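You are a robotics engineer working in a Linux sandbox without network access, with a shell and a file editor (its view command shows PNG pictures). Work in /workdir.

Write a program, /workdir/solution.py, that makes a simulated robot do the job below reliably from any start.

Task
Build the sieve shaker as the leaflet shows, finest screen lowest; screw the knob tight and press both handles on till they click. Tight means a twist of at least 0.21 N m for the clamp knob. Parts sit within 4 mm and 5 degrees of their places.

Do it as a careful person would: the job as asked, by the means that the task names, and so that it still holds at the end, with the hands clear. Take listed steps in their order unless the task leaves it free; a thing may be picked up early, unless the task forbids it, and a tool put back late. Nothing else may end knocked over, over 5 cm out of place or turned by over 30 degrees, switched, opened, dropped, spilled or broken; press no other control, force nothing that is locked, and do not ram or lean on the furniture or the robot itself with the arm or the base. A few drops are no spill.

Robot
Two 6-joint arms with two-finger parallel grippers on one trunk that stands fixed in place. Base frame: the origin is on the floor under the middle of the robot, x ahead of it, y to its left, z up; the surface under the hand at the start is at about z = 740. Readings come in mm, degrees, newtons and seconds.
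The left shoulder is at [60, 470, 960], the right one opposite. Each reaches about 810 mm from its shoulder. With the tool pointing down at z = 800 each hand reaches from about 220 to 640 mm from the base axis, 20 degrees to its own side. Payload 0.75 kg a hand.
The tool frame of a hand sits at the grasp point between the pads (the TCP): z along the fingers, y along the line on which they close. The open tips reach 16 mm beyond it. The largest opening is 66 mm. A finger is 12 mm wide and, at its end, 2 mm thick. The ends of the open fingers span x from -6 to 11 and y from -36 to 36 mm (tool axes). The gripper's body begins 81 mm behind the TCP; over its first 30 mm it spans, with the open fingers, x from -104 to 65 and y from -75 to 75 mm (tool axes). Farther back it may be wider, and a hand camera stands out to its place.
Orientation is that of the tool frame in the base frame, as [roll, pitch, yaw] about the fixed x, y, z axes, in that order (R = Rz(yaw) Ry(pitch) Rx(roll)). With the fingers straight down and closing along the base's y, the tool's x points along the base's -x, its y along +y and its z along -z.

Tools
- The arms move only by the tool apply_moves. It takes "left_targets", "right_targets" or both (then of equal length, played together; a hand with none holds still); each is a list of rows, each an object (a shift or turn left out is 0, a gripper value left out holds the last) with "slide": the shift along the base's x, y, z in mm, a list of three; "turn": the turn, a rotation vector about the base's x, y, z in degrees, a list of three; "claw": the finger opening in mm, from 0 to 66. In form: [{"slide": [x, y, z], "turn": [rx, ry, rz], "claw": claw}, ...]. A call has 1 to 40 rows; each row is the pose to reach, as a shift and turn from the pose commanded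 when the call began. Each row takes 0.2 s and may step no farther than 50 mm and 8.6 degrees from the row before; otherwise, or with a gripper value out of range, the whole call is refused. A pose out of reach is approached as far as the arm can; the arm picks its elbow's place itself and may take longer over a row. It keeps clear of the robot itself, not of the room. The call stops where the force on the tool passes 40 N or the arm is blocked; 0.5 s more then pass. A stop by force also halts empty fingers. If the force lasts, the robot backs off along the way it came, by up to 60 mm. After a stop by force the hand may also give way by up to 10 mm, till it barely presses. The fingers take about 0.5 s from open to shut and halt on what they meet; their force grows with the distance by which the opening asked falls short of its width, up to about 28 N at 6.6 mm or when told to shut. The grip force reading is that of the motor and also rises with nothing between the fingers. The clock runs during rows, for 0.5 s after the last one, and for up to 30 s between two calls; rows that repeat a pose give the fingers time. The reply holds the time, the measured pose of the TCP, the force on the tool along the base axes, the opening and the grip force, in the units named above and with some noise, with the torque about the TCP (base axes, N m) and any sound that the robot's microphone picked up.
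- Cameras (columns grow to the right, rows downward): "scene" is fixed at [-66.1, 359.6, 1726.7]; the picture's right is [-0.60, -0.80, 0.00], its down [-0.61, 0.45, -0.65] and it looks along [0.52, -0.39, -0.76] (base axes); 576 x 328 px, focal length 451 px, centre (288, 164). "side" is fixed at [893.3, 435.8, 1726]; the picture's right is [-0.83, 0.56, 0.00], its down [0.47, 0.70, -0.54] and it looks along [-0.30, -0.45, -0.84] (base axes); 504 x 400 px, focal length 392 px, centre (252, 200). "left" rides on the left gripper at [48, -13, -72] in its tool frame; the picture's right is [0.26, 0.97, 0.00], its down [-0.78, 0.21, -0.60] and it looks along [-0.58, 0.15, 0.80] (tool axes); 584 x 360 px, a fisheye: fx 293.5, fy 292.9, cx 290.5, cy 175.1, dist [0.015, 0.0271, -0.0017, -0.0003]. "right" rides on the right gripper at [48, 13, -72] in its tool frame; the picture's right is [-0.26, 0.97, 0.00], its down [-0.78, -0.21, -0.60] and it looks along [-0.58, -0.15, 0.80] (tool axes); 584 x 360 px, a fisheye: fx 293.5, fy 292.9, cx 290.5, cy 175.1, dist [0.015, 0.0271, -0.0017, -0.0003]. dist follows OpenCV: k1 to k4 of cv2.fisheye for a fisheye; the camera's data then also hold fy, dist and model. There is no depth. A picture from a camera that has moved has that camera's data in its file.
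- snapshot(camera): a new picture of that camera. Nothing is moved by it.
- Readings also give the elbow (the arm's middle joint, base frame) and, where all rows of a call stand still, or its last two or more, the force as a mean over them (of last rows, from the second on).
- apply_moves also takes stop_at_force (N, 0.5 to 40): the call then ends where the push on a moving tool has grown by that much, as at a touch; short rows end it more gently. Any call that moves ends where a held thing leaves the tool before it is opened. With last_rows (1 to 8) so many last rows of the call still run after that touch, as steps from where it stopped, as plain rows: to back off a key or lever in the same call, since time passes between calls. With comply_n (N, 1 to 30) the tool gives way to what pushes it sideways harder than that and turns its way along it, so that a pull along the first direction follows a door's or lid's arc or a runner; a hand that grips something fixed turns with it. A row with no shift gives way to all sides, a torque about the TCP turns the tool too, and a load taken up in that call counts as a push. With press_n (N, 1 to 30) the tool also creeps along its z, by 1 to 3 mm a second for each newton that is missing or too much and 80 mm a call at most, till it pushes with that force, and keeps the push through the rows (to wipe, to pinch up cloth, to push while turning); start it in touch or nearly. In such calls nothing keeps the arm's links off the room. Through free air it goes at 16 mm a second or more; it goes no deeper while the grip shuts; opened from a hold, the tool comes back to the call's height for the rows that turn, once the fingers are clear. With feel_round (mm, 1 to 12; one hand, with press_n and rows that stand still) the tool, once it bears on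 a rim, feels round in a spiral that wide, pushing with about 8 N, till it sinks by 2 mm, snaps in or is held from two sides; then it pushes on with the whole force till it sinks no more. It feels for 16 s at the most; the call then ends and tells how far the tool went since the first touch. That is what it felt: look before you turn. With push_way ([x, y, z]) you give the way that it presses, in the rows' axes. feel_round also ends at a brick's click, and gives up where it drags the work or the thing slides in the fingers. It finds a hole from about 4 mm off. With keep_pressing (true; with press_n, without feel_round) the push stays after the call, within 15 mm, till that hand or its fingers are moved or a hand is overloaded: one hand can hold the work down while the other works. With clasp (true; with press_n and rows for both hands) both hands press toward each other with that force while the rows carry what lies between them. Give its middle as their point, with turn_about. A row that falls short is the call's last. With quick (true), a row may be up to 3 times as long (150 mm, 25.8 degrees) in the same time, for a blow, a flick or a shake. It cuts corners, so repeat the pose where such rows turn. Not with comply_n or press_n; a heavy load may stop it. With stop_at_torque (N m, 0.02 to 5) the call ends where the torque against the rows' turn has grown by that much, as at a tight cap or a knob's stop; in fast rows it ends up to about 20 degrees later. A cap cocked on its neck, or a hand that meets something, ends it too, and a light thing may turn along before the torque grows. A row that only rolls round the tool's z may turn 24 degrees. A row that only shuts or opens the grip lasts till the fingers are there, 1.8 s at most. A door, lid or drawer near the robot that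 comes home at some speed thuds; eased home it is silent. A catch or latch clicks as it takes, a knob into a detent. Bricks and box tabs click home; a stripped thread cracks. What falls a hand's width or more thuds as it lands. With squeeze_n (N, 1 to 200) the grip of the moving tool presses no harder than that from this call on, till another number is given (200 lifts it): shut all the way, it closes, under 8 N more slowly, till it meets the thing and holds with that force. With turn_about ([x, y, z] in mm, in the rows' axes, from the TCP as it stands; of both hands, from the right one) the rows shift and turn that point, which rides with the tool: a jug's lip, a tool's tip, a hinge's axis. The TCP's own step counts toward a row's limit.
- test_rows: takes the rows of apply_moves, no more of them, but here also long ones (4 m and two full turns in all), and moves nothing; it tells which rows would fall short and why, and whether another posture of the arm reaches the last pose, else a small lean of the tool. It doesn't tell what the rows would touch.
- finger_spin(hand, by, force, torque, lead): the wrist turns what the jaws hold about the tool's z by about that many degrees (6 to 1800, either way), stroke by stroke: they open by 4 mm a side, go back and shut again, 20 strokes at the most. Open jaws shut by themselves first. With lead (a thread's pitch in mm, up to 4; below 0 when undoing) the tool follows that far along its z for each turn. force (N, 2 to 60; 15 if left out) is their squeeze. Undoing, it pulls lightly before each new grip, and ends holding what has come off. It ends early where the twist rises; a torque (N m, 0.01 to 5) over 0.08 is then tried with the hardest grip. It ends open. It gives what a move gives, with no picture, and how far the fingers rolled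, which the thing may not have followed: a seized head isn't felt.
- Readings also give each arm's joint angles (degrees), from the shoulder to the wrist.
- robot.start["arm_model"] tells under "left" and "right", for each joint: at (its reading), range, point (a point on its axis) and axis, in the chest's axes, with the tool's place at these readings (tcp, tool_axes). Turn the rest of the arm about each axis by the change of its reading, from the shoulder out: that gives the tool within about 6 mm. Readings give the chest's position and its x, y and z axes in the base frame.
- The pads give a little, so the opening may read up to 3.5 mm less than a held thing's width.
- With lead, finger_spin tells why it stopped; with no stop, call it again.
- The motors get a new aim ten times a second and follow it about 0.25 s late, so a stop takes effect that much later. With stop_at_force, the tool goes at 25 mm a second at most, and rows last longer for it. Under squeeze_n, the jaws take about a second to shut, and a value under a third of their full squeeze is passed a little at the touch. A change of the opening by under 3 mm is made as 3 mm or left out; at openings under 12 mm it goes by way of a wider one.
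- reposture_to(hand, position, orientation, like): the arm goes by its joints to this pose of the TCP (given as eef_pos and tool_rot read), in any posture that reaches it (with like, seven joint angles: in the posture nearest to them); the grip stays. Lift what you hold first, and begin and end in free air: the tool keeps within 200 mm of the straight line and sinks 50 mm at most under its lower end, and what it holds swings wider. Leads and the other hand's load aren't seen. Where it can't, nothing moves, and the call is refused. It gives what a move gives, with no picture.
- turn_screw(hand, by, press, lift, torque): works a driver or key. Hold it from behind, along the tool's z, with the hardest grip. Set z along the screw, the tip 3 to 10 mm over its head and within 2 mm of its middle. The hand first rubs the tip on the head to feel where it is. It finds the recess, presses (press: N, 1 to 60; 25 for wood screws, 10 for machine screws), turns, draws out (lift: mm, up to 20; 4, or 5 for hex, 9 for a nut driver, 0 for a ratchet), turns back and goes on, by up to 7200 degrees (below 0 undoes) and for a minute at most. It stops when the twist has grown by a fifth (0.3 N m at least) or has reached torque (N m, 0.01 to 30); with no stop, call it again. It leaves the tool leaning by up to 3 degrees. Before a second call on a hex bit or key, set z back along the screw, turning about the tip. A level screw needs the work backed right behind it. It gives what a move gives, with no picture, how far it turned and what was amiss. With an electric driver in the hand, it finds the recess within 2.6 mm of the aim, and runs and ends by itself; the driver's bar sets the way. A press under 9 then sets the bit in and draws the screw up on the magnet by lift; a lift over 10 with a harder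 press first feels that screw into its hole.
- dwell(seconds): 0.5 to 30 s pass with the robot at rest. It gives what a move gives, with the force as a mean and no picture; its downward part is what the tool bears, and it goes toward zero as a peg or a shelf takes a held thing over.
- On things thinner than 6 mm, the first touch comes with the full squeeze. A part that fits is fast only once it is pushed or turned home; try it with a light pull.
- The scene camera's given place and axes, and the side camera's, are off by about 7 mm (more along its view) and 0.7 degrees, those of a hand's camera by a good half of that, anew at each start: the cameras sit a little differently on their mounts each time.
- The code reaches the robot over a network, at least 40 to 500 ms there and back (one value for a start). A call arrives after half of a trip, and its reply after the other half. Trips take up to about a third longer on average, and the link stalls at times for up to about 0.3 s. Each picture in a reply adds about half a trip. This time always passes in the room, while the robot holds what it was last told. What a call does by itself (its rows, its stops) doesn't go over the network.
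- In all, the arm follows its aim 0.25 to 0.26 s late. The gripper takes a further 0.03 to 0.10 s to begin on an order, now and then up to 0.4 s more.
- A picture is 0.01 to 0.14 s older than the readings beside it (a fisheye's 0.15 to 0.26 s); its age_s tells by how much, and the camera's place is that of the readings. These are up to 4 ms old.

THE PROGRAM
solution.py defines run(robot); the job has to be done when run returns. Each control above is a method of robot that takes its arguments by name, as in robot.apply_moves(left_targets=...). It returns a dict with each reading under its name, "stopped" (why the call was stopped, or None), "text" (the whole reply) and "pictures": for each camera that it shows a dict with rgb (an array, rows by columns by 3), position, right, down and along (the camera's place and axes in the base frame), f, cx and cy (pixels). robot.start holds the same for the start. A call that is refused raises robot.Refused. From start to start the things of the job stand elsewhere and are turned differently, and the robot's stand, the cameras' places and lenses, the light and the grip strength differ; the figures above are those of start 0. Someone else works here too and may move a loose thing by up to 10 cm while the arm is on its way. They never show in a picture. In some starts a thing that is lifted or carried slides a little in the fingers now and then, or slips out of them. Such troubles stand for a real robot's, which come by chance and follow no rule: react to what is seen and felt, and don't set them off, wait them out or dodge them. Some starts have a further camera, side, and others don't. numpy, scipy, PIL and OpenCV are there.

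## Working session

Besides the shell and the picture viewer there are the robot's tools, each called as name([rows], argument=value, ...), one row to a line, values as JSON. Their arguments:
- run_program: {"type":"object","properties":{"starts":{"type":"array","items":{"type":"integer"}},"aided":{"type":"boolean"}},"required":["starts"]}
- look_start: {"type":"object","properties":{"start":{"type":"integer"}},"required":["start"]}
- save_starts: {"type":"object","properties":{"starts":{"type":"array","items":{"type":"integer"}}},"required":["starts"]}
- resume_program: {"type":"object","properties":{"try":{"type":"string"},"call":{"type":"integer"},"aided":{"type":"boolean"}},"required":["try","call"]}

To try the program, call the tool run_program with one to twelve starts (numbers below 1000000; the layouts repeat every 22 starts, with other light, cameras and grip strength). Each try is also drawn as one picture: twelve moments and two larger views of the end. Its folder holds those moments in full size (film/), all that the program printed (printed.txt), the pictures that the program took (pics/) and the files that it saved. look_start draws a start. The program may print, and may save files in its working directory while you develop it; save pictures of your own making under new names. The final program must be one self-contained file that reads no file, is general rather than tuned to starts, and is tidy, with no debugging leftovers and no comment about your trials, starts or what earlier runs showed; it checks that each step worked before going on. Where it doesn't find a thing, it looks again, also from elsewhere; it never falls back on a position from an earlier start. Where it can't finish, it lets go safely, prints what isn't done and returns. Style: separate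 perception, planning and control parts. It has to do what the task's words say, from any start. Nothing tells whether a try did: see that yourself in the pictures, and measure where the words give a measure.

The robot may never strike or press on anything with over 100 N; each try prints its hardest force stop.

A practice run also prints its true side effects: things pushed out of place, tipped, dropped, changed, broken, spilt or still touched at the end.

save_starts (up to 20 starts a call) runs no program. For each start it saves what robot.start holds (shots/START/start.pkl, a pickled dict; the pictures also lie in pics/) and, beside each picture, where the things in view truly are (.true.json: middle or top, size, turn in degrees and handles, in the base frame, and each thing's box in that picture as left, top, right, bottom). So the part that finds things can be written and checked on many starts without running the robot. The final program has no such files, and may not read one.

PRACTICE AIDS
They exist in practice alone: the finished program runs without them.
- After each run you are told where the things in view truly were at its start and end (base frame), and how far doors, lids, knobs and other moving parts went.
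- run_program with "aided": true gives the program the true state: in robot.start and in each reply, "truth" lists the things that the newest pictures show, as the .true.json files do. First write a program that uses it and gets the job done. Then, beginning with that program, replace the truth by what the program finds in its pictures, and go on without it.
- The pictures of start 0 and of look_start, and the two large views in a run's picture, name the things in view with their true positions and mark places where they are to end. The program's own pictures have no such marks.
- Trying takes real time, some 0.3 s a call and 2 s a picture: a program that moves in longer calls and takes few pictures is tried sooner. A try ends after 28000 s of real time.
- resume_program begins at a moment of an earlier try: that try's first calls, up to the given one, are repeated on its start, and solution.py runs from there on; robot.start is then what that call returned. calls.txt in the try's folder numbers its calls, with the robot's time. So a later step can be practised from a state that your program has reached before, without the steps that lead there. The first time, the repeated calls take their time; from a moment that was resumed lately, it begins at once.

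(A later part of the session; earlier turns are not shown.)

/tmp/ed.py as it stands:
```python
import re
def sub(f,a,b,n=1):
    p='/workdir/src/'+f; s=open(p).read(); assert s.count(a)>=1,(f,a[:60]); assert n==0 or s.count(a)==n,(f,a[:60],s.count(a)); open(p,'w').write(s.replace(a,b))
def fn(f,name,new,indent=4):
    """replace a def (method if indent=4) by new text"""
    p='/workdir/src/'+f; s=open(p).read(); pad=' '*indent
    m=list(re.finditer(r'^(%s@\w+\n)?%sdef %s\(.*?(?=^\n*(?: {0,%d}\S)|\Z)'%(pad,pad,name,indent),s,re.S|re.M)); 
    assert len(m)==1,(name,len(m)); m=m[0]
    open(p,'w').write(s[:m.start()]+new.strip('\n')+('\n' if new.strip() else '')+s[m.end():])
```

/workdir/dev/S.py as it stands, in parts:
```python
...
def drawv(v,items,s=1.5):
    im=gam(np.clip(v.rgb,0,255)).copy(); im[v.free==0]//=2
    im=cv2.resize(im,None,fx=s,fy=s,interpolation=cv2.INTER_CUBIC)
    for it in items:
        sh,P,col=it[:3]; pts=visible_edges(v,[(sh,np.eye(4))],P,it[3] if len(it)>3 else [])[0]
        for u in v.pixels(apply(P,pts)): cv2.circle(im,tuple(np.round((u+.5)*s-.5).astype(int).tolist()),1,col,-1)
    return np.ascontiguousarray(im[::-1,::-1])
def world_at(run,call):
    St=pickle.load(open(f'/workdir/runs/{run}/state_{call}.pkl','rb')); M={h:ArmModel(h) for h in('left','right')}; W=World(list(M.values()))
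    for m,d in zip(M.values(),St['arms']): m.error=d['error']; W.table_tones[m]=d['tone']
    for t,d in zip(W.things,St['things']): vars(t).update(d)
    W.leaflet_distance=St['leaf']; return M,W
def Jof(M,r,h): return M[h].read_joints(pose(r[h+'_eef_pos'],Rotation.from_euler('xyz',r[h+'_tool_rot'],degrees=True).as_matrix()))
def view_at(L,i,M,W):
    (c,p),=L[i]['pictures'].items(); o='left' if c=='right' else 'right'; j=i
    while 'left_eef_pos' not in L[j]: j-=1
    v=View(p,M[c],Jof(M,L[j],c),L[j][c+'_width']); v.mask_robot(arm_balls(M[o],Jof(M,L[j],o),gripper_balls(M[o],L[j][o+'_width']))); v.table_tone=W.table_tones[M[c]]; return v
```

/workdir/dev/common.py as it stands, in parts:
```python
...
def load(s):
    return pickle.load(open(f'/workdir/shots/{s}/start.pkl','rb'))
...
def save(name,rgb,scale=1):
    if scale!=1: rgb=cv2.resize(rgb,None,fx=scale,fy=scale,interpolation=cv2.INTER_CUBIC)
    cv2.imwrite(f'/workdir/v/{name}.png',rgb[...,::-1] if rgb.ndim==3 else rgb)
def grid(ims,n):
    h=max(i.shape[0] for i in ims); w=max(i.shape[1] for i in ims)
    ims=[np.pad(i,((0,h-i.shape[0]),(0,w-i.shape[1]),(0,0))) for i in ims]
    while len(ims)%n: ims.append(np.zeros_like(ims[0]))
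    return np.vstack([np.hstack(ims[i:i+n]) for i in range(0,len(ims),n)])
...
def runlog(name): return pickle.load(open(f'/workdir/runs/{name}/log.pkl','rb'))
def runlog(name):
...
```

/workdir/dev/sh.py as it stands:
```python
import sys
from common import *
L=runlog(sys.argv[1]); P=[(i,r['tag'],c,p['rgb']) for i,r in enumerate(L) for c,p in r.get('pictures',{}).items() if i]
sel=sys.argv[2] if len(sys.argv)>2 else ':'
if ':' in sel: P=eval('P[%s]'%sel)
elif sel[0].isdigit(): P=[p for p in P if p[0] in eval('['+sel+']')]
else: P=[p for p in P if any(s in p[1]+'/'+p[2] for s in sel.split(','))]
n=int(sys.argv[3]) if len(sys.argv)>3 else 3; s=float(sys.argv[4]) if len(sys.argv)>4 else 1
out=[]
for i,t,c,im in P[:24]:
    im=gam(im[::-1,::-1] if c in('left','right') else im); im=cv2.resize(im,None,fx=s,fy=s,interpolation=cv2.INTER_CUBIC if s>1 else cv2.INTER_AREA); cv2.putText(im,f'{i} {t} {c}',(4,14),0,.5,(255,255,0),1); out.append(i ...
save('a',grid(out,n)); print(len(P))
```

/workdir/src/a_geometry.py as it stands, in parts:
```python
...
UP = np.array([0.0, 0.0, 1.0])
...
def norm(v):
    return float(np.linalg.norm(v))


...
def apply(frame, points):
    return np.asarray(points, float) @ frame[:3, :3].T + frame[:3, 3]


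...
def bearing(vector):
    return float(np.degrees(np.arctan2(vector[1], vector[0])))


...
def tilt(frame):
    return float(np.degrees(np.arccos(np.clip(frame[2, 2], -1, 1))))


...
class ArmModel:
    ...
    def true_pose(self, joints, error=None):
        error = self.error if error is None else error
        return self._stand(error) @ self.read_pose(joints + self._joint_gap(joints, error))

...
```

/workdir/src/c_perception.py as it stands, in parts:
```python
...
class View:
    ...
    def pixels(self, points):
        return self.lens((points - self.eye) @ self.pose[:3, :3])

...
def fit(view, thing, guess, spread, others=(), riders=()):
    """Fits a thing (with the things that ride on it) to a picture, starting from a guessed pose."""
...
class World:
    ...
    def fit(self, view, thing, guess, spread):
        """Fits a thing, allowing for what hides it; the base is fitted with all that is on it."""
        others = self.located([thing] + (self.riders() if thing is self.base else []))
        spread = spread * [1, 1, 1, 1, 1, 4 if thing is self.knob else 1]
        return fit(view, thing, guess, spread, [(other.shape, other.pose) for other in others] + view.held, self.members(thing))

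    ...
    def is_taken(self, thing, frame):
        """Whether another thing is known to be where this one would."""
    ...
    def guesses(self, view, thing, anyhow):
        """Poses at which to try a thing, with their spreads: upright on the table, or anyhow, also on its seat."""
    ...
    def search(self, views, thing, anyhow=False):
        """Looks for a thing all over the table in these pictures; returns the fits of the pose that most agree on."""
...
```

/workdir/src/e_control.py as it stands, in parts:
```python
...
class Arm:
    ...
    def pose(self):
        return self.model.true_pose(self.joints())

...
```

```bash
cd /workdir; cat > dev/margins.py <<'E'
import sys,re,glob,collections,numpy as np
D=collections.defaultdict(list)
for f in sum([sorted(glob.glob(f'/workdir/runs/{r}_start*/notes.txt')) for r in sys.argv[1:]],[]):
    run=f.split('/')[-2]
    for l in open(f):
        w=l.split()
        if len(w)<2: continue
        def g(k):
            m=re.search(r'\b'+k+r'=(\([^)]*\)|\S+)',l); return np.array(m.group(1).strip('()').split(),float)
        tag=run[:3]+'_'+run[9:]+':'+w[0]
        if w[1]=='check':
            n=l.split('check ')[1].split(' off')[0]; D['check '+n].append((g('e')[0],tag))
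        if w[1]=='load': D['load'].append((g('e')[0],tag))
        if w[1]=='watch': D['watch base'].append((g('base')[0],tag)); D['watch part'].append((g('part')[0],tag))
        if w[1]=='own': D['own'].append((g('base')[0],tag))
        if w[1]=='sight': D['sight'].append((g('base')[0],tag))
        if w[1]=='peg': D['peg'].append((g('base')[0],tag))
        if w[1]=='regrip': D['regrip'].append((g('e')[0],tag))
        if w[1]=='thread': D['-thread'].append((-g('miss')[2],tag))
        if w[1]=='tw': D['tw'].append((g('tw')[0],tag))
        if w[1]=='last': D['last '+w[2]].append((g('e')[0],tag))
        if w[1]=='knob' and w[2]=='entry': D['-entry'].append((-(g('z')[0]-g('on_tip')[0]),tag))
        if w[1]=='press': D['press'].append((g('f')[2],tag))
for k,v in sorted(D.items()):
    v.sort(); a=np.array([x[0] for x in v]); print(f'{k:22s} n={len(v):4d} q={np.percentile(a,[5,50,95]).round(2)}', ' '.join(f'{x:.2f}@{t}' for x,t in v[:4]))
E
python dev/margins.py 024 025
```

```text
-entry                 n=  20 q=[2.2  2.73 3.2 ] 1.99@025_105:301 2.21@024_14:280 2.27@025_104:293 2.42@025_20:284
-thread                n= 163 q=[-2.97 -0.64  1.78] -11.60@025_100:265 -8.30@025_102:232 -5.50@025_105:457 -3.90@025_105:63
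check coarse screen    n=  40 q=[0.   0.34 0.73] 0.00@024_11:182 0.00@024_12:213 0.00@024_13:207 0.00@024_14:197
check cover            n=  40 q=[0.   0.35 0.77] 0.00@024_11:237 0.00@024_12:254 0.00@024_13:248 0.00@024_14:235
check fine screen      n=  20 q=[0.76 0.77 0.79] 0.75@025_19:85 0.76@024_16:73 0.76@025_102:73 0.77@024_12:86
check handle           n=  40 q=[0.52 0.6  0.67] 0.47@025_19:474 0.48@025_19:451 0.52@024_9:459 0.53@024_17:460
check hoop             n=  64 q=[0.7  0.76 0.8 ] 0.68@024_9:161 0.68@025_100:194 0.69@025_105:237 0.70@024_12:235
check medium screen    n=  21 q=[0.75 0.77 0.81] 0.75@025_100:159 0.75@025_105:144 0.75@025_18:156 0.75@025_19:156
check pan              n=  21 q=[0.58 0.65 0.67] 0.55@025_21:53 0.58@024_17:51 0.59@025_107:66 0.60@024_16:51
check washer           n=  22 q=[0.43 0.73 0.77] 0.40@025_21:261 0.42@025_21:259 0.55@025_103:257 0.62@024_11:256
last handle            n=  40 q=[0.64 0.74 0.81] 0.60@025_19:484 0.62@025_106:488 0.64@024_12:488 0.64@024_17:470
last knob              n=  20 q=[0.55 0.6  0.66] 0.54@024_9:469 0.55@024_15:474 0.55@025_107:500 0.56@025_101:468
load                   n= 311 q=[0.53 0.73 0.8 ] 0.46@025_19:443 0.47@025_104:445 0.49@025_101:428 0.50@024_12:264
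own                    n=  80 q=[0.62 0.72 0.76] 0.57@024_17:452 0.58@024_11:248 0.60@025_103:277 0.62@024_9:273
peg                    n=  20 q=[0.61 0.65 0.68] 0.60@024_9:255 0.61@024_16:277 0.61@025_103:259 0.62@024_15:259
press                  n= 112 q=[ 9.1  15.6  20.08] 7.70@024_16:483 7.90@025_102:468 8.70@024_16:460 8.80@025_100:480
regrip                 n= 140 q=[0.69 0.73 0.77] 0.67@025_104:381 0.68@025_104:360 0.68@025_104:402 0.68@025_104:423
sight                  n=  62 q=[0.66 0.71 0.76] 0.62@025_19:278 0.65@025_18:430 0.66@024_12:439 0.66@025_100:284
tw                     n=1642 q=[0.   0.04 0.08] -0.03@024_11:362 -0.03@024_14:333 -0.03@024_14:390 -0.03@024_15:320
watch base             n= 163 q=[0.54 0.64 0.7 ] 0.51@024_13:60 0.51@025_19:73 0.52@025_100:75 0.52@025_103:172
watch part             n= 163 q=[0.54 0.72 0.8 ] 0.48@025_107:112 0.50@024_13:38 0.50@025_102:98 0.50@025_18:52
```

```bash
cd /workdir; awk '$1>=205 && $1<=245' runs/025_start107/notes.txt | cut -c1-200; awk '$1>=245 && $1<=265' runs/025_start21/notes.txt | cut -c1-200; python dev/sh.py 025_start107 "217,218,219,220,221,222,223,224,225,226,227,228,229" 3; python - <<'E'
import pickle
f,L=pickle.load(open('/workdir/runs/025_start107/log.pkl','rb'))
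for i in range(208,230):
    r=L[i]; print(i,r['call'],round(r.get('t',0),1),r.get('right_eef_pos'),r.get('right_width'),r.get('right_force'),[t['centre'] for t in r.get('truth',[]) if 'hoop' in t['name'] and t['centre'][2]<760])
E
```

```text
206 thread miss=(0.82 -0.84 0.73)
209 seat miss=(0.26 -0.10 3.7) tilt=0.04
213 check coarse screen off=0.00 tilt=0.00 e=(0.00 0.00)
215 check coarse screen off=(0.68 0.81 -0.10) tilt=0.07 e=(0.71 0.83)
215 == state coarse screen t=466
217 approach hoop right (45, -1) d=(0.34 0.02 -0.06)
229 found hoop at=(498.9 -443.6 740.0) tilt=0.00
229 TROUBLE the fingers missed the hoop
232 sight shift=(3.3 -0.82 -0.25 -0.30 0.03 -0.21) base=(0.75 0.98 0.23)
234 approach hoop right (45, 1) d=(1.03 0.63 -0.26)
239 load d=(-0.16 -2.54 1.66 0.67 -0.73 0.00) e=(0.74 0.40) w=5.10
241 watch shift=(-3.1 1.42 1.00 0.26) base=(0.64 0.99) part=(0.58 0.57) mis=(-2.05 -0.51 -0.85)
245 seat miss=(0.97 0.92 4.2) tilt=0.52
245 approach washer right (45, 0) d=(1.44 -1.39 0.91)
251 load d=(-0.00 -0.05 -2.85 -0.30 -0.15 -0.00) e=(0.68 0.78) w=25.70
251 own shift=(1.45 1.01 0.19 0.20 0.19 -0.00) base=(0.68 0.14)
254 thread miss=(-0.31 0.72 2.81)
255 seat miss=(0.15 -0.39 3.9) tilt=0.28
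259 check washer off=(1.26 -1.81 -8.3) tilt=0.03 e=(0.42 0.47)
261 check washer off=(-0.62 0.27 -0.18) tilt=0.01 e=(0.40 0.47)
264 check washer off=(0.36 -0.49 0.81) tilt=0.01 e=(0.75 0.69)
264 == state washer t=578
4
208 apply_moves 456.2 [582.9, -66.6, 896.0] 20.8 [-0.4, 0.5, 3.5] [[429.0, -497.0, 755.0]]
209 apply_moves 459.8 [583.3, -66.3, 887.0] 20.8 [4.4, 4.6, -1.2] [[429.0, -497.0, 755.0]]
210 apply_moves 460.7 [582.8, -66.3, 886.8] 20.8 [-5.0, -4.0, 1.0] [[429.0, -497.0, 755.0]]
211 apply_moves 461.9 [582.8, -66.1, 886.6] 41.9 [-1.2, -1.8, -1.6] [[429.0, -497.0, 755.0]]
212 apply_moves 464.4 [537.2, -80.9, 933.7] 41.9 [2.5, 3.1, -2.3] [[429.0, -497.0, 755.0]]
213 snapshot 0 None None None [[429.0, -497.0, 755.0]]
214 apply_moves 466.1 [536.7, -80.6, 933.5] 41.9 [2.4, 3.1, -0.9] [[429.0, -497.0, 755.0]]
215 snapshot 0 None None None [[429.0, -497.0, 755.0]]
216 apply_moves 473.6 [396.1, -567.8, 815.0] 25.9 [-0.3, -0.3, 0.1] [[429.0, -497.0, 755.0]]
217 snapshot 0 None None None [[429.0, -497.0, 755.0]]
218 apply_moves 476.7 [437.1, -543.9, 764.8] 25.9 [-2.2, 1.6, -0.4] [[504.0, -445.0, 755.0]]
219 apply_moves 477.9 [437.6, -544.1, 764.4] 25.9 [-1.8, 1.3, -0.9] [[504.0, -445.0, 755.0]]
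220 apply_moves 479.2 [437.6, -543.9, 764.5] 0.0 [-2.1, 0.7, -0.8] [[504.0, -445.0, 755.0]]
221 apply_moves 480.0 [437.9, -543.8, 764.7] 0.0 [0.0, -0.2, 0.0] [[504.0, -445.0, 755.0]]
222 apply_moves 481.3 [438.0, -543.8, 764.8] 25.0 [-0.5, -0.5, 0.6] [[504.0, -445.0, 755.0]]
223 apply_moves 483.5 [395.0, -566.6, 813.5] 25.0 [2.2, -0.2, -1.3] [[504.0, -445.0, 755.0]]
224 apply_moves 488.0 [278.3, -493.5, 932.1] 65.6 [-3.7, -0.3, -2.6] [[504.0, -445.0, 755.0]]
225 snapshot 0 None None None [[504.0, -445.0, 755.0]]
226 apply_moves 491.3 [263.6, -566.1, 908.0] 65.6 [-2.6, 2.3, -1.7] [[504.0, -445.0, 755.0]]
227 snapshot 0 None None None [[504.0, -445.0, 755.0]]
228 apply_moves 495.9 [312.6, -440.7, 946.5] 65.6 [-1.2, 0.2, -1.6] [[504.0, -445.0, 755.0]]
229 snapshot 0 None None None [[504.0, -445.0, 755.0]]
```

```bash
cd /workdir; cat dev/t27.py; echo ------; cat dev/y4.py; echo -----; cat dev/S.py; echo ----; cat dev/common.py; ls /tmp/ed.py; ls runs | grep 023
```

```text
from S import *
import re
for s in sys.argv[1:]:
    run='023_start'+s; L=runlog(run); N=open(f'../runs/{run}/notes.txt').read(); sts=[int(x) for x in re.findall(r'(\d+) == state',N)]
    for m in re.finditer(r'(\d+) #### dropped (.*) at',N):
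        i=int(m[1]); M,W=world_at(run,max(x for x in sts if x<i)); name=m[2]
        idx=[j for j in range(i,i+12) if L[j]['call']=='snapshot'][:3]; views=[view_at(L,j,M,W) for j in idx]
        k=i
        while not (L[k]['args'].get('right_targets',[{}])[-1].get('claw')==0 and k<i-2): k-=1
        P=M['right'].true_pose(Jof(M,L[k],'right'))[:3,3]; th=min([t for t in W.things if t.name==name],key=lambda t:norm(t.place-P))
        # other things where they truly are
        t=time.process_time(); g=W.search(views,th,True); c=apply(th.pose,th.shape.height/2*UP)
        TN={'pan':'catch pan','hoop':'wooden hoop','knob':'clamp knob','handle':'wooden handle'}
        T=[t for j in idx for t in L[j].get('truth',[]) if t['name']==TN.get(name,name) and t['tilt']>2]
        print(s,i,name,len(g),' '.join('%.2f/%.2f'%(f.edges,f.colour) for f in g.values()),c.round(0),'tilt %.0f head %.0f'%(tilt(th.pose),bearing(th.pose[:,2])),[(t['centre'],t['tilt']) for t in T[-1:]],'%.0fs'%(time.process_time()-t))
------
def truth_near(R,th):
    n=TN.get(th.name,th.name); c=apply(th.pose,(0,0,th.shape.height/2)); T=[t for r in R.log[-8:] for t in r.get('truth',[]) if t['name']==n]
    t=min(T[::-1],key=lambda t:norm(np.array(t['centre'])-c),default=None)
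    return t and 'est %s tilt %.0f head %.0f | true %s tilt %s yaw %s'%(c.round(0),tilt(th.pose),bearing(th.pose[:,2]),t['centre'],t['tilt'],t['yaw'])
def drop(R,B,th,rng,over=None):
    arm=B.right; P=B.planner; hold=HOLDS[th.shape]; want={g:Choice(0,None) for g in hold.grips}
    g=B.fetch(th,want); here=arm.held()
    for k in range(300):
        if over is None:
            spot=list(itertools.islice(P.free_spots(th,np.array([rng.uniform(430,520),rng.uniform(-300,-50),0])),1))[0]
            a=rng.uniform(0,360); fr=shifted(spot,(16+th.shape.radius*.6)*UP)@pose(axes=turn(direction(a)*rng.uniform(35,50))@upright(here)[:3,:3])
        else:
            o=over[rng.integers(len(over))]; d=rng.uniform(.75,.95)*(th.shape.radius+(62 if o.shape is BASE else o.shape.radius))
            fr=pose(o.place+d*direction(rng.uniform(0,360))+(12+(20 if o.shape is BASE else o.shape.height))*UP,upright(here)[:3,:3])
            if fr[0,3]<380 or any(x.shape.distance(apply(inverse(x.pose),fr[:3,3]*(1,1,0)+745*UP))<th.shape.radius for x in B.world.located([o])) or o.shape.distance(apply(inverse(o.pose),fr[:3,3]*(1,1,0)+745*UP))<12: continue
        tool=arm.carrying(fr)
        if P.cost(arm.model,[tool,backed(tool,60)],arm.hand_balls(hold.opening))<15: break
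    else: R.note('no drop place'); return B.put_aside(arm)
    B.travel(arm,tool); arm.grip(hold.opening,3); arm.glide(backed(tool,60)); arm.grip(0,3)
    R.note('#### dropped',th.name,at=fr[:3,3])
    def again():
        R.note('####',th.name,truth_near(R,th))
        if th.shape is KNOB: want2={UPRIGHT_GRIP:Choice(0,None)}
        else: want2=want
        R.note('#### fetched',B.fetch(th,want2)); B.put_aside(arm); R.note('#### put',truth_near(R,th))
    try: B.free_hands()
    except Trouble as e: R.note('#### TROUBLE',str(e))
    B.attempt(again)
def run(robot):
    R,B=begin(robot); W=B.world; rng=np.random.default_rng(int(abs(robot.start['left_eef_pos'][0])*10))
    try:
        B.attempt(B.survey); mark(R,B,'survey')
        for th,over in ((W.handles[0],None),(W.knob,None),(W.screens[2],1),(W.handles[1],None),(W.pan,1),(W.hoops[0],1)):
            R.tag=th.name; mark(R,B,'before')
            if over:
                if th.shape is HOOP: th=min(W.hoops,key=lambda t:t.place[1])
                over=[o for o in W.located([th]) if o.shape.radius>40]
            try: drop(R,B,th,rng,over)
            except Trouble as e: R.note('#### GAVE UP',str(e))
    except Exception: R.note(traceback.format_exc()[-900:])
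    R.dump()
-----
import glob,pickle,time,sys
exec(compile(''.join(open(f).read() for f in sorted(glob.glob('/workdir/src/[a-z]_*.py'))),'src','exec'))
from common import load,runlog,save,grid,gam,alltruth
np.set_printoptions(precision=2,suppress=True,linewidth=200)
KIND={'shaker base':(BASE,'board'),'catch pan':(PAN,'steel'),'fine screen':(SCREEN,'blue'),'medium screen':(SCREEN,'yellow'),'coarse screen':(SCREEN,'red'),'shaker cover':(COVER,'green'),'wooden hoop':(HOOP,'beech'),'thick washer':(WASHER,'white'),'clamp knob':(KNOB,'black'),'wooden handle':(HANDLE,'walnut')}
def tpose(t): return pose([*t['centre'][:2],t['foot_top_z'][0]],about_z(t['yaw']))
def drawv(v,items,s=1.5):
    im=gam(np.clip(v.rgb,0,255)).copy(); im[v.free==0]//=2
    im=cv2.resize(im,None,fx=s,fy=s,interpolation=cv2.INTER_CUBIC)
    for it in items:
        sh,P,col=it[:3]; pts=visible_edges(v,[(sh,np.eye(4))],P,it[3] if len(it)>3 else [])[0]
        for u in v.pixels(apply(P,pts)): cv2.circle(im,tuple(np.round((u+.5)*s-.5).astype(int).tolist()),1,col,-1)
    return np.ascontiguousarray(im[::-1,::-1])
def world_at(run,call):
    St=pickle.load(open(f'/workdir/runs/{run}/state_{call}.pkl','rb')); M={h:ArmModel(h) for h in('left','right')}; W=World(list(M.values()))
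    for m,d in zip(M.values(),St['arms']): m.error=d['error']; W.table_tones[m]=d['tone']
    for t,d in zip(W.things,St['things']): vars(t).update(d)
    W.leaflet_distance=St['leaf']; return M,W
def Jof(M,r,h): return M[h].read_joints(pose(r[h+'_eef_pos'],Rotation.from_euler('xyz',r[h+'_tool_rot'],degrees=True).as_matrix()))
def view_at(L,i,M,W):
    (c,p),=L[i]['pictures'].items(); o='left' if c=='right' else 'right'; j=i
    while 'left_eef_pos' not in L[j]: j-=1
    v=View(p,M[c],Jof(M,L[j],c),L[j][c+'_width']); v.mask_robot(arm_balls(M[o],Jof(M,L[j],o),gripper_balls(M[o],L[j][o+'_width']))); v.table_tone=W.table_tones[M[c]]; return v
----
import pickle, json, numpy as np, cv2, os
def load(s):
    return pickle.load(open(f'/workdir/shots/{s}/start.pkl','rb'))
def truth(s,cam='scene'):
    return json.load(open(f'/workdir/shots/{s}/pics/000_{cam}.true.json'))['things']
def alltruth(s):
    out={}
    for c in ['scene','side','left','right']:
        f=f'/workdir/shots/{s}/pics/000_{c}.true.json'
        if os.path.exists(f):
            for t in json.load(open(f))['things']:
                out[(t['name'],tuple(t['centre']))]=t
    return list(out.values())
def save(name,rgb,scale=1):
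    if scale!=1: rgb=cv2.resize(rgb,None,fx=scale,fy=scale,interpolation=cv2.INTER_CUBIC)
    cv2.imwrite(f'/workdir/v/{name}.png',rgb[...,::-1] if rgb.ndim==3 else rgb)
def grid(ims,n):
    h=max(i.shape[0] for i in ims); w=max(i.shape[1] for i in ims)
    ims=[np.pad(i,((0,h-i.shape[0]),(0,w-i.shape[1]),(0,0))) for i in ims]
    while len(ims)%n: ims.append(np.zeros_like(ims[0]))
    return np.vstack([np.hstack(ims[i:i+n]) for i in range(0,len(ims),n)])
def gam(a,p=0.7): return (255*(a/255.)**p).astype(np.uint8)
def runlog(name): return pickle.load(open(f'/workdir/runs/{name}/log.pkl','rb'))
def runlog(name):
    L=pickle.load(open(f'/workdir/runs/{name}/log.pkl','rb'))
    if isinstance(L,tuple):
        first,L=L
        for r in L[1:]:
            for p in r.get('pictures',{}).values(): p['rgb']=cv2.imdecode(p['rgb'],1)
        L=[dict(L[0],pictures={},call='start')]*first+L
    return L
/tmp/ed.py
023_start13
023_start14
023_start15
023_start16
```

```bash
cd /workdir/dev; cat > t28.py <<'E'
from S import *
import re
out=[]
for a in sys.argv[1:]:
    s,i=a.split(':'); i=int(i)
    run='023_start'+s; L=runlog(run); N=open(f'../runs/{run}/notes.txt').read(); sts=[int(x) for x in re.findall(r'(\d+) == state',N)]
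    name=re.search(r'\n%d #### dropped (.*) at'%i,N)[1]
    M,W=world_at(run,max(x for x in sts if x<i))
    idx=[j for j in range(i,i+12) if L[j]['call']=='snapshot'][:3]; views=[view_at(L,j,M,W) for j in idx]
    k=i
    while not (L[k]['args'].get('right_targets',[{}])[-1].get('claw')==0 and k<i-2): k-=1
    P=M['right'].true_pose(Jof(M,L[k],'right'))[:3,3]; th=min([t for t in W.things if t.name==name],key=lambda t:norm(t.place-P))
    TN={'pan':'catch pan','hoop':'wooden hoop','knob':'clamp knob','handle':'wooden handle'}
    T=[t for j in idx for t in L[j].get('truth',[]) if t['name']==TN.get(name,name) and t['tilt']>2][-1]; c=np.array(T['centre']); print(a,name,T)
    for v in views:
        fs=[]
        for g,sp in W.guesses(v,th,True):
            if norm(apply(g,th.shape.height/2*UP)[:2]-c[:2])<45:
                f=W.fit(v,th,g,sp); fs.append(f); print('  ',sp[0],'e%.2f c%.2f s%.2f'%(f.edges,f.colour,f.seen),apply(f.pose,th.shape.height/2*UP).round(0),'tilt %.0f head %.0f'%(tilt(f.pose),bearing(f.pose[:,2])),W.is_taken(th,f.pose))
        print('  --')
        b=max(fs,key=lambda f:f.merit,default=None); S_=3
        im=drawv(v,[(th.shape,b.pose,(0,255,0))] if b else [],S_)[::-1,::-1]; u=(v.pixels(c)*S_).astype(int); im=np.pad(im,((200,200),(200,200),(0,0)))
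        out.append(np.ascontiguousarray(im[u[1]+200-130:u[1]+200+130,u[0]+200-170:u[0]+200+170][::-1,::-1]))
save('a',grid(out,3))
E
python t28.py 13:200 14:187 15:37 14:72 15:260
```

```text
13:200 handle {'name': 'wooden handle', 'centre': [440.0, -102.0, 754.0], 'size': [29.0, 29.0, 72.0], 'yaw': -145.0, 'tilt': 87, 'foot_top_z': [733.0, 774.0]}
   5.0 e0.22 c0.33 s1.00 [ 457. -117.  776.] tilt 0 head -13 False
   5.0 e0.16 c0.15 s1.00 [ 410. -107.  776.] tilt 0 head -63 False
   5.0 e0.09 c0.05 s0.65 [ 410. -143.  776.] tilt 0 head -132 False
   6 e0.22 c0.40 s1.00 [ 396. -139.  802.] tilt 44 head -175 False
   6 e0.31 c0.03 s1.00 [449. -82. 795.] tilt 16 head -89 False
   6 e0.42 c0.25 s1.00 [ 417. -113.  780.] tilt 46 head -176 False
   1.0 e0.37 c0.05 s1.00 [ 436. -102.  753.] tilt 90 head 113 False
   1.0 e0.17 c0.52 s0.64 [ 438. -128.  753.] tilt 88 head 38 False
  --
   5.0 e0.11 c0.18 s1.00 [421. -79. 776.] tilt 0 head 121 False
   6 e0.18 c0.22 s1.00 [ 417. -148.  789.] tilt 42 head -169 False
   1.0 e0.64 c0.08 s1.00 [ 438. -103.  754.] tilt 88 head -56 False
   1.0 e0.41 c0.12 s1.00 [ 437. -105.  753.] tilt 89 head 112 False
   1.0 e0.21 c0.05 s0.90 [ 425. -128.  753.] tilt 89 head 103 False
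  --
   5.0 e0.06 c0.42 s1.00 [ 425. -124.  776.] tilt 0 head 87 False
   5.0 e0.23 c0.33 s1.00 [430. -76. 776.] tilt 0 head 154 False
   6 e0.12 c0.21 s1.00 [ 387. -116.  803.] tilt 41 head 172 False
   6 e0.35 c0.39 s1.00 [414. -99. 777.] tilt 41 head 180 False
   6 e0.17 c0.00 s1.00 [420. -87. 799.] tilt 7 head -9 False
   1.0 e0.41 c0.18 s1.00 [ 435. -101.  753.] tilt 89 head 109 False
   1.0 e0.10 c-0.07 s0.74 [ 419. -117.  753.] tilt 89 head 86 False
   1.0 e0.29 c0.33 s1.00 [422. -81. 754.] tilt 88 head -55 False
  --
14:187 handle {'name': 'wooden handle', 'centre': [486.0, -113.0, 754.0], 'size': [29.0, 29.0, 72.0], 'yaw': -12.0, 'tilt': 87, 'foot_top_z': [733.0, 774.0]}
   5.0 e0.10 c0.16 s1.00 [ 451. -113.  776.] tilt 0 head 163 False
   5.0 e0.08 c0.18 s1.00 [486. -88. 776.] tilt 0 head 127 False
   5.0 e0.14 c0.06 s1.00 [ 485. -135.  776.] tilt 0 head 160 False
   6 e0.30 c0.32 s1.00 [ 445. -145.  802.] tilt 26 head 169 False
   6 e0.39 c0.33 s1.00 [ 462. -120.  788.] tilt 30 head 173 False
   1.0 e0.33 c0.26 s1.00 [494. -91. 754.] tilt 88 head -74 False
   1.0 e0.19 c0.17 s1.00 [ 484. -130.  754.] tilt 88 head 57 False
  --
   5.0 e0.21 c0.26 s1.00 [ 482. -135.  776.] tilt 0 head 167 False
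   6 e0.48 c0.42 s1.00 [ 467. -144.  785.] tilt 18 head 175 False
   1.0 e0.62 c0.47 s1.00 [ 484. -115.  754.] tilt 88 head -103 False
   1.0 e0.41 c0.36 s1.00 [ 478. -137.  754.] tilt 88 head 74 False
  --
   5.0 e0.13 c0.28 s1.00 [ 449. -137.  776.] tilt 0 head -151 False
   6 e0.43 c0.29 s1.00 [ 462. -127.  780.] tilt 34 head 166 False
   1.0 e0.16 c-0.11 s0.90 [ 458. -112.  753.] tilt 89 head 62 False
  --
15:37 handle {'name': 'wooden handle', 'centre': [312.0, -150.0, 754.0], 'size': [29.0, 29.0, 72.0], 'yaw': -53.0, 'tilt': 87, 'foot_top_z': [733.0, 774.0]}
   5.0 e0.14 c0.40 s0.71 [ 310. -163.  776.] tilt 0 head 178 False
   5.0 e0.09 c0.08 s0.99 [ 291. -178.  776.] tilt 0 head 145 False
   6 e0.49 c0.66 s0.76 [ 301. -184.  786.] tilt 30 head -60 False
   1.0 e0.39 c0.45 s0.89 [ 309. -155.  754.] tilt 88 head 24 False
  --
  --
   5.0 e0.14 c0.45 s1.00 [ 318. -160.  776.] tilt 0 head 165 False
   5.0 e0.24 c0.26 s0.58 [ 305. -182.  776.] tilt 0 head 32 False
   6 e0.42 c0.40 s0.76 [ 310. -165.  785.] tilt 15 head -37 False
   1.0 e0.68 c0.22 s0.27 [ 296. -161.  754.] tilt 88 head 25 False
   1.0 e0.24 c0.13 s0.44 [ 293. -132.  754.] tilt 88 head -77 False
  --
14:72 knob {'name': 'clamp knob', 'centre': [388.0, -169.0, 755.0], 'size': [33.0, 38.0, 29.0], 'yaw': -85.0, 'tilt': 71, 'foot_top_z': [735.0, 775.0]}
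   5.0 e0.31 c0.87 s1.00 [ 385. -174.  754.] tilt 0 head 105 False
   6 e0.33 c0.77 s1.00 [ 376. -179.  764.] tilt 7 head -178 False
   6 e0.25 c0.70 s1.00 [ 355. -190.  790.] tilt 3 head 39 False
   1.0 e0.14 c0.98 s1.00 [ 388. -196.  757.] tilt 93 head 87 False
   1.0 e0.12 c0.77 s1.00 [ 363. -172.  757.] tilt 93 head -2 False
   1.0 e0.18 c0.91 s1.00 [ 393. -169.  756.] tilt 93 head -107 False
   1.0 e0.25 c0.63 s1.00 [ 384. -160.  756.] tilt 93 head -61 False
  --
   5.0 e0.39 c0.95 s1.00 [ 387. -177.  754.] tilt 0 head 34 False
   6 e0.41 c0.86 s1.00 [ 376. -195.  773.] tilt 9 head -112 False
   6 e0.47 c0.88 s1.00 [ 385. -180.  758.] tilt 19 head -113 False
   1.0 e0.28 c0.69 s1.00 [ 394. -189.  757.] tilt 93 head 110 False
   1.0 e0.45 c0.99 s1.00 [ 388. -171.  757.] tilt 93 head -72 False
   1.0 e0.13 c0.94 s1.00 [ 364. -191.  754.] tilt 71 head 22 False
  --
   5.0 e0.29 c0.85 s1.00 [ 380. -169.  754.] tilt 0 head 134 False
   6 e0.28 c0.81 s1.00 [ 378. -170.  759.] tilt 5 head 163 False
   6 e0.20 c0.77 s1.00 [ 354. -172.  791.] tilt 13 head 63 False
   1.0 e0.42 c0.97 s1.00 [ 388. -168.  755.] tilt 70 head -86 False
   1.0 e0.18 c0.93 s1.00 [ 359. -179.  756.] tilt 70 head 13 False
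  --
15:260 knob {'name': 'clamp knob', 'centre': [485.0, -114.0, 757.0], 'size': [33.0, 38.0, 29.0], 'yaw': -47.0, 'tilt': 93, 'foot_top_z': [731.0, 782.0]}
   5.0 e0.28 c0.88 s0.86 [ 487. -116.  754.] tilt 0 head 48 False
   6 e0.30 c0.88 s0.88 [ 485. -116.  758.] tilt 6 head 119 False
   6 e0.19 c0.88 s0.91 [ 477. -120.  771.] tilt 22 head 54 False
   1.0 e0.13 c0.91 s0.96 [ 472. -105.  757.] tilt 93 head -17 False
   1.0 e0.22 c0.90 s0.74 [ 494. -115.  756.] tilt 70 head 177 False
   1.0 e0.11 c0.80 s0.98 [ 481. -129.  757.] tilt 93 head 59 False
  --
   5.0 e0.43 c0.98 s1.00 [ 490. -116.  754.] tilt 0 head 101 False
   5.0 e0.20 c0.78 s1.00 [ 494. -109.  754.] tilt 0 head -149 False
   6 e0.48 c0.99 s1.00 [ 483. -121.  762.] tilt 9 head -154 False
   6 e0.30 c0.73 s1.00 [ 462. -133.  790.] tilt 10 head 147 False
   1.0 e0.15 c0.80 s1.00 [ 474. -116.  757.] tilt 93 head 10 False
   1.0 e0.28 c0.90 s1.00 [ 500. -111.  757.] tilt 93 head -171 False
   1.0 e0.13 c0.94 s1.00 [ 489. -142.  757.] tilt 93 head 91 False
   1.0 e0.14 c0.72 s1.00 [ 486. -107.  756.] tilt 93 head -41 False
  --
   5.0 e0.35 c0.97 s1.00 [ 491. -117.  754.] tilt 0 head -21 False
   5.0 e0.24 c0.75 s1.00 [ 485. -130.  754.] tilt 0 head 73 False
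   6 e0.42 c0.95 s1.00 [ 485. -129.  762.] tilt 14 head -138 False
   1.0 e0.29 c0.97 s1.00 [ 499. -113.  755.] tilt 71 head -164 False
   1.0 e0.40 c0.51 s1.00 [ 483. -125.  762.] tilt 70 head 34 False
   1.0 e0.13 c0.78 s1.00 [ 472. -105.  757.] tilt 93 head -17 False
   1.0 e0.13 c0.91 s1.00 [ 495. -142.  757.] tilt 93 head 110 False
  --
```

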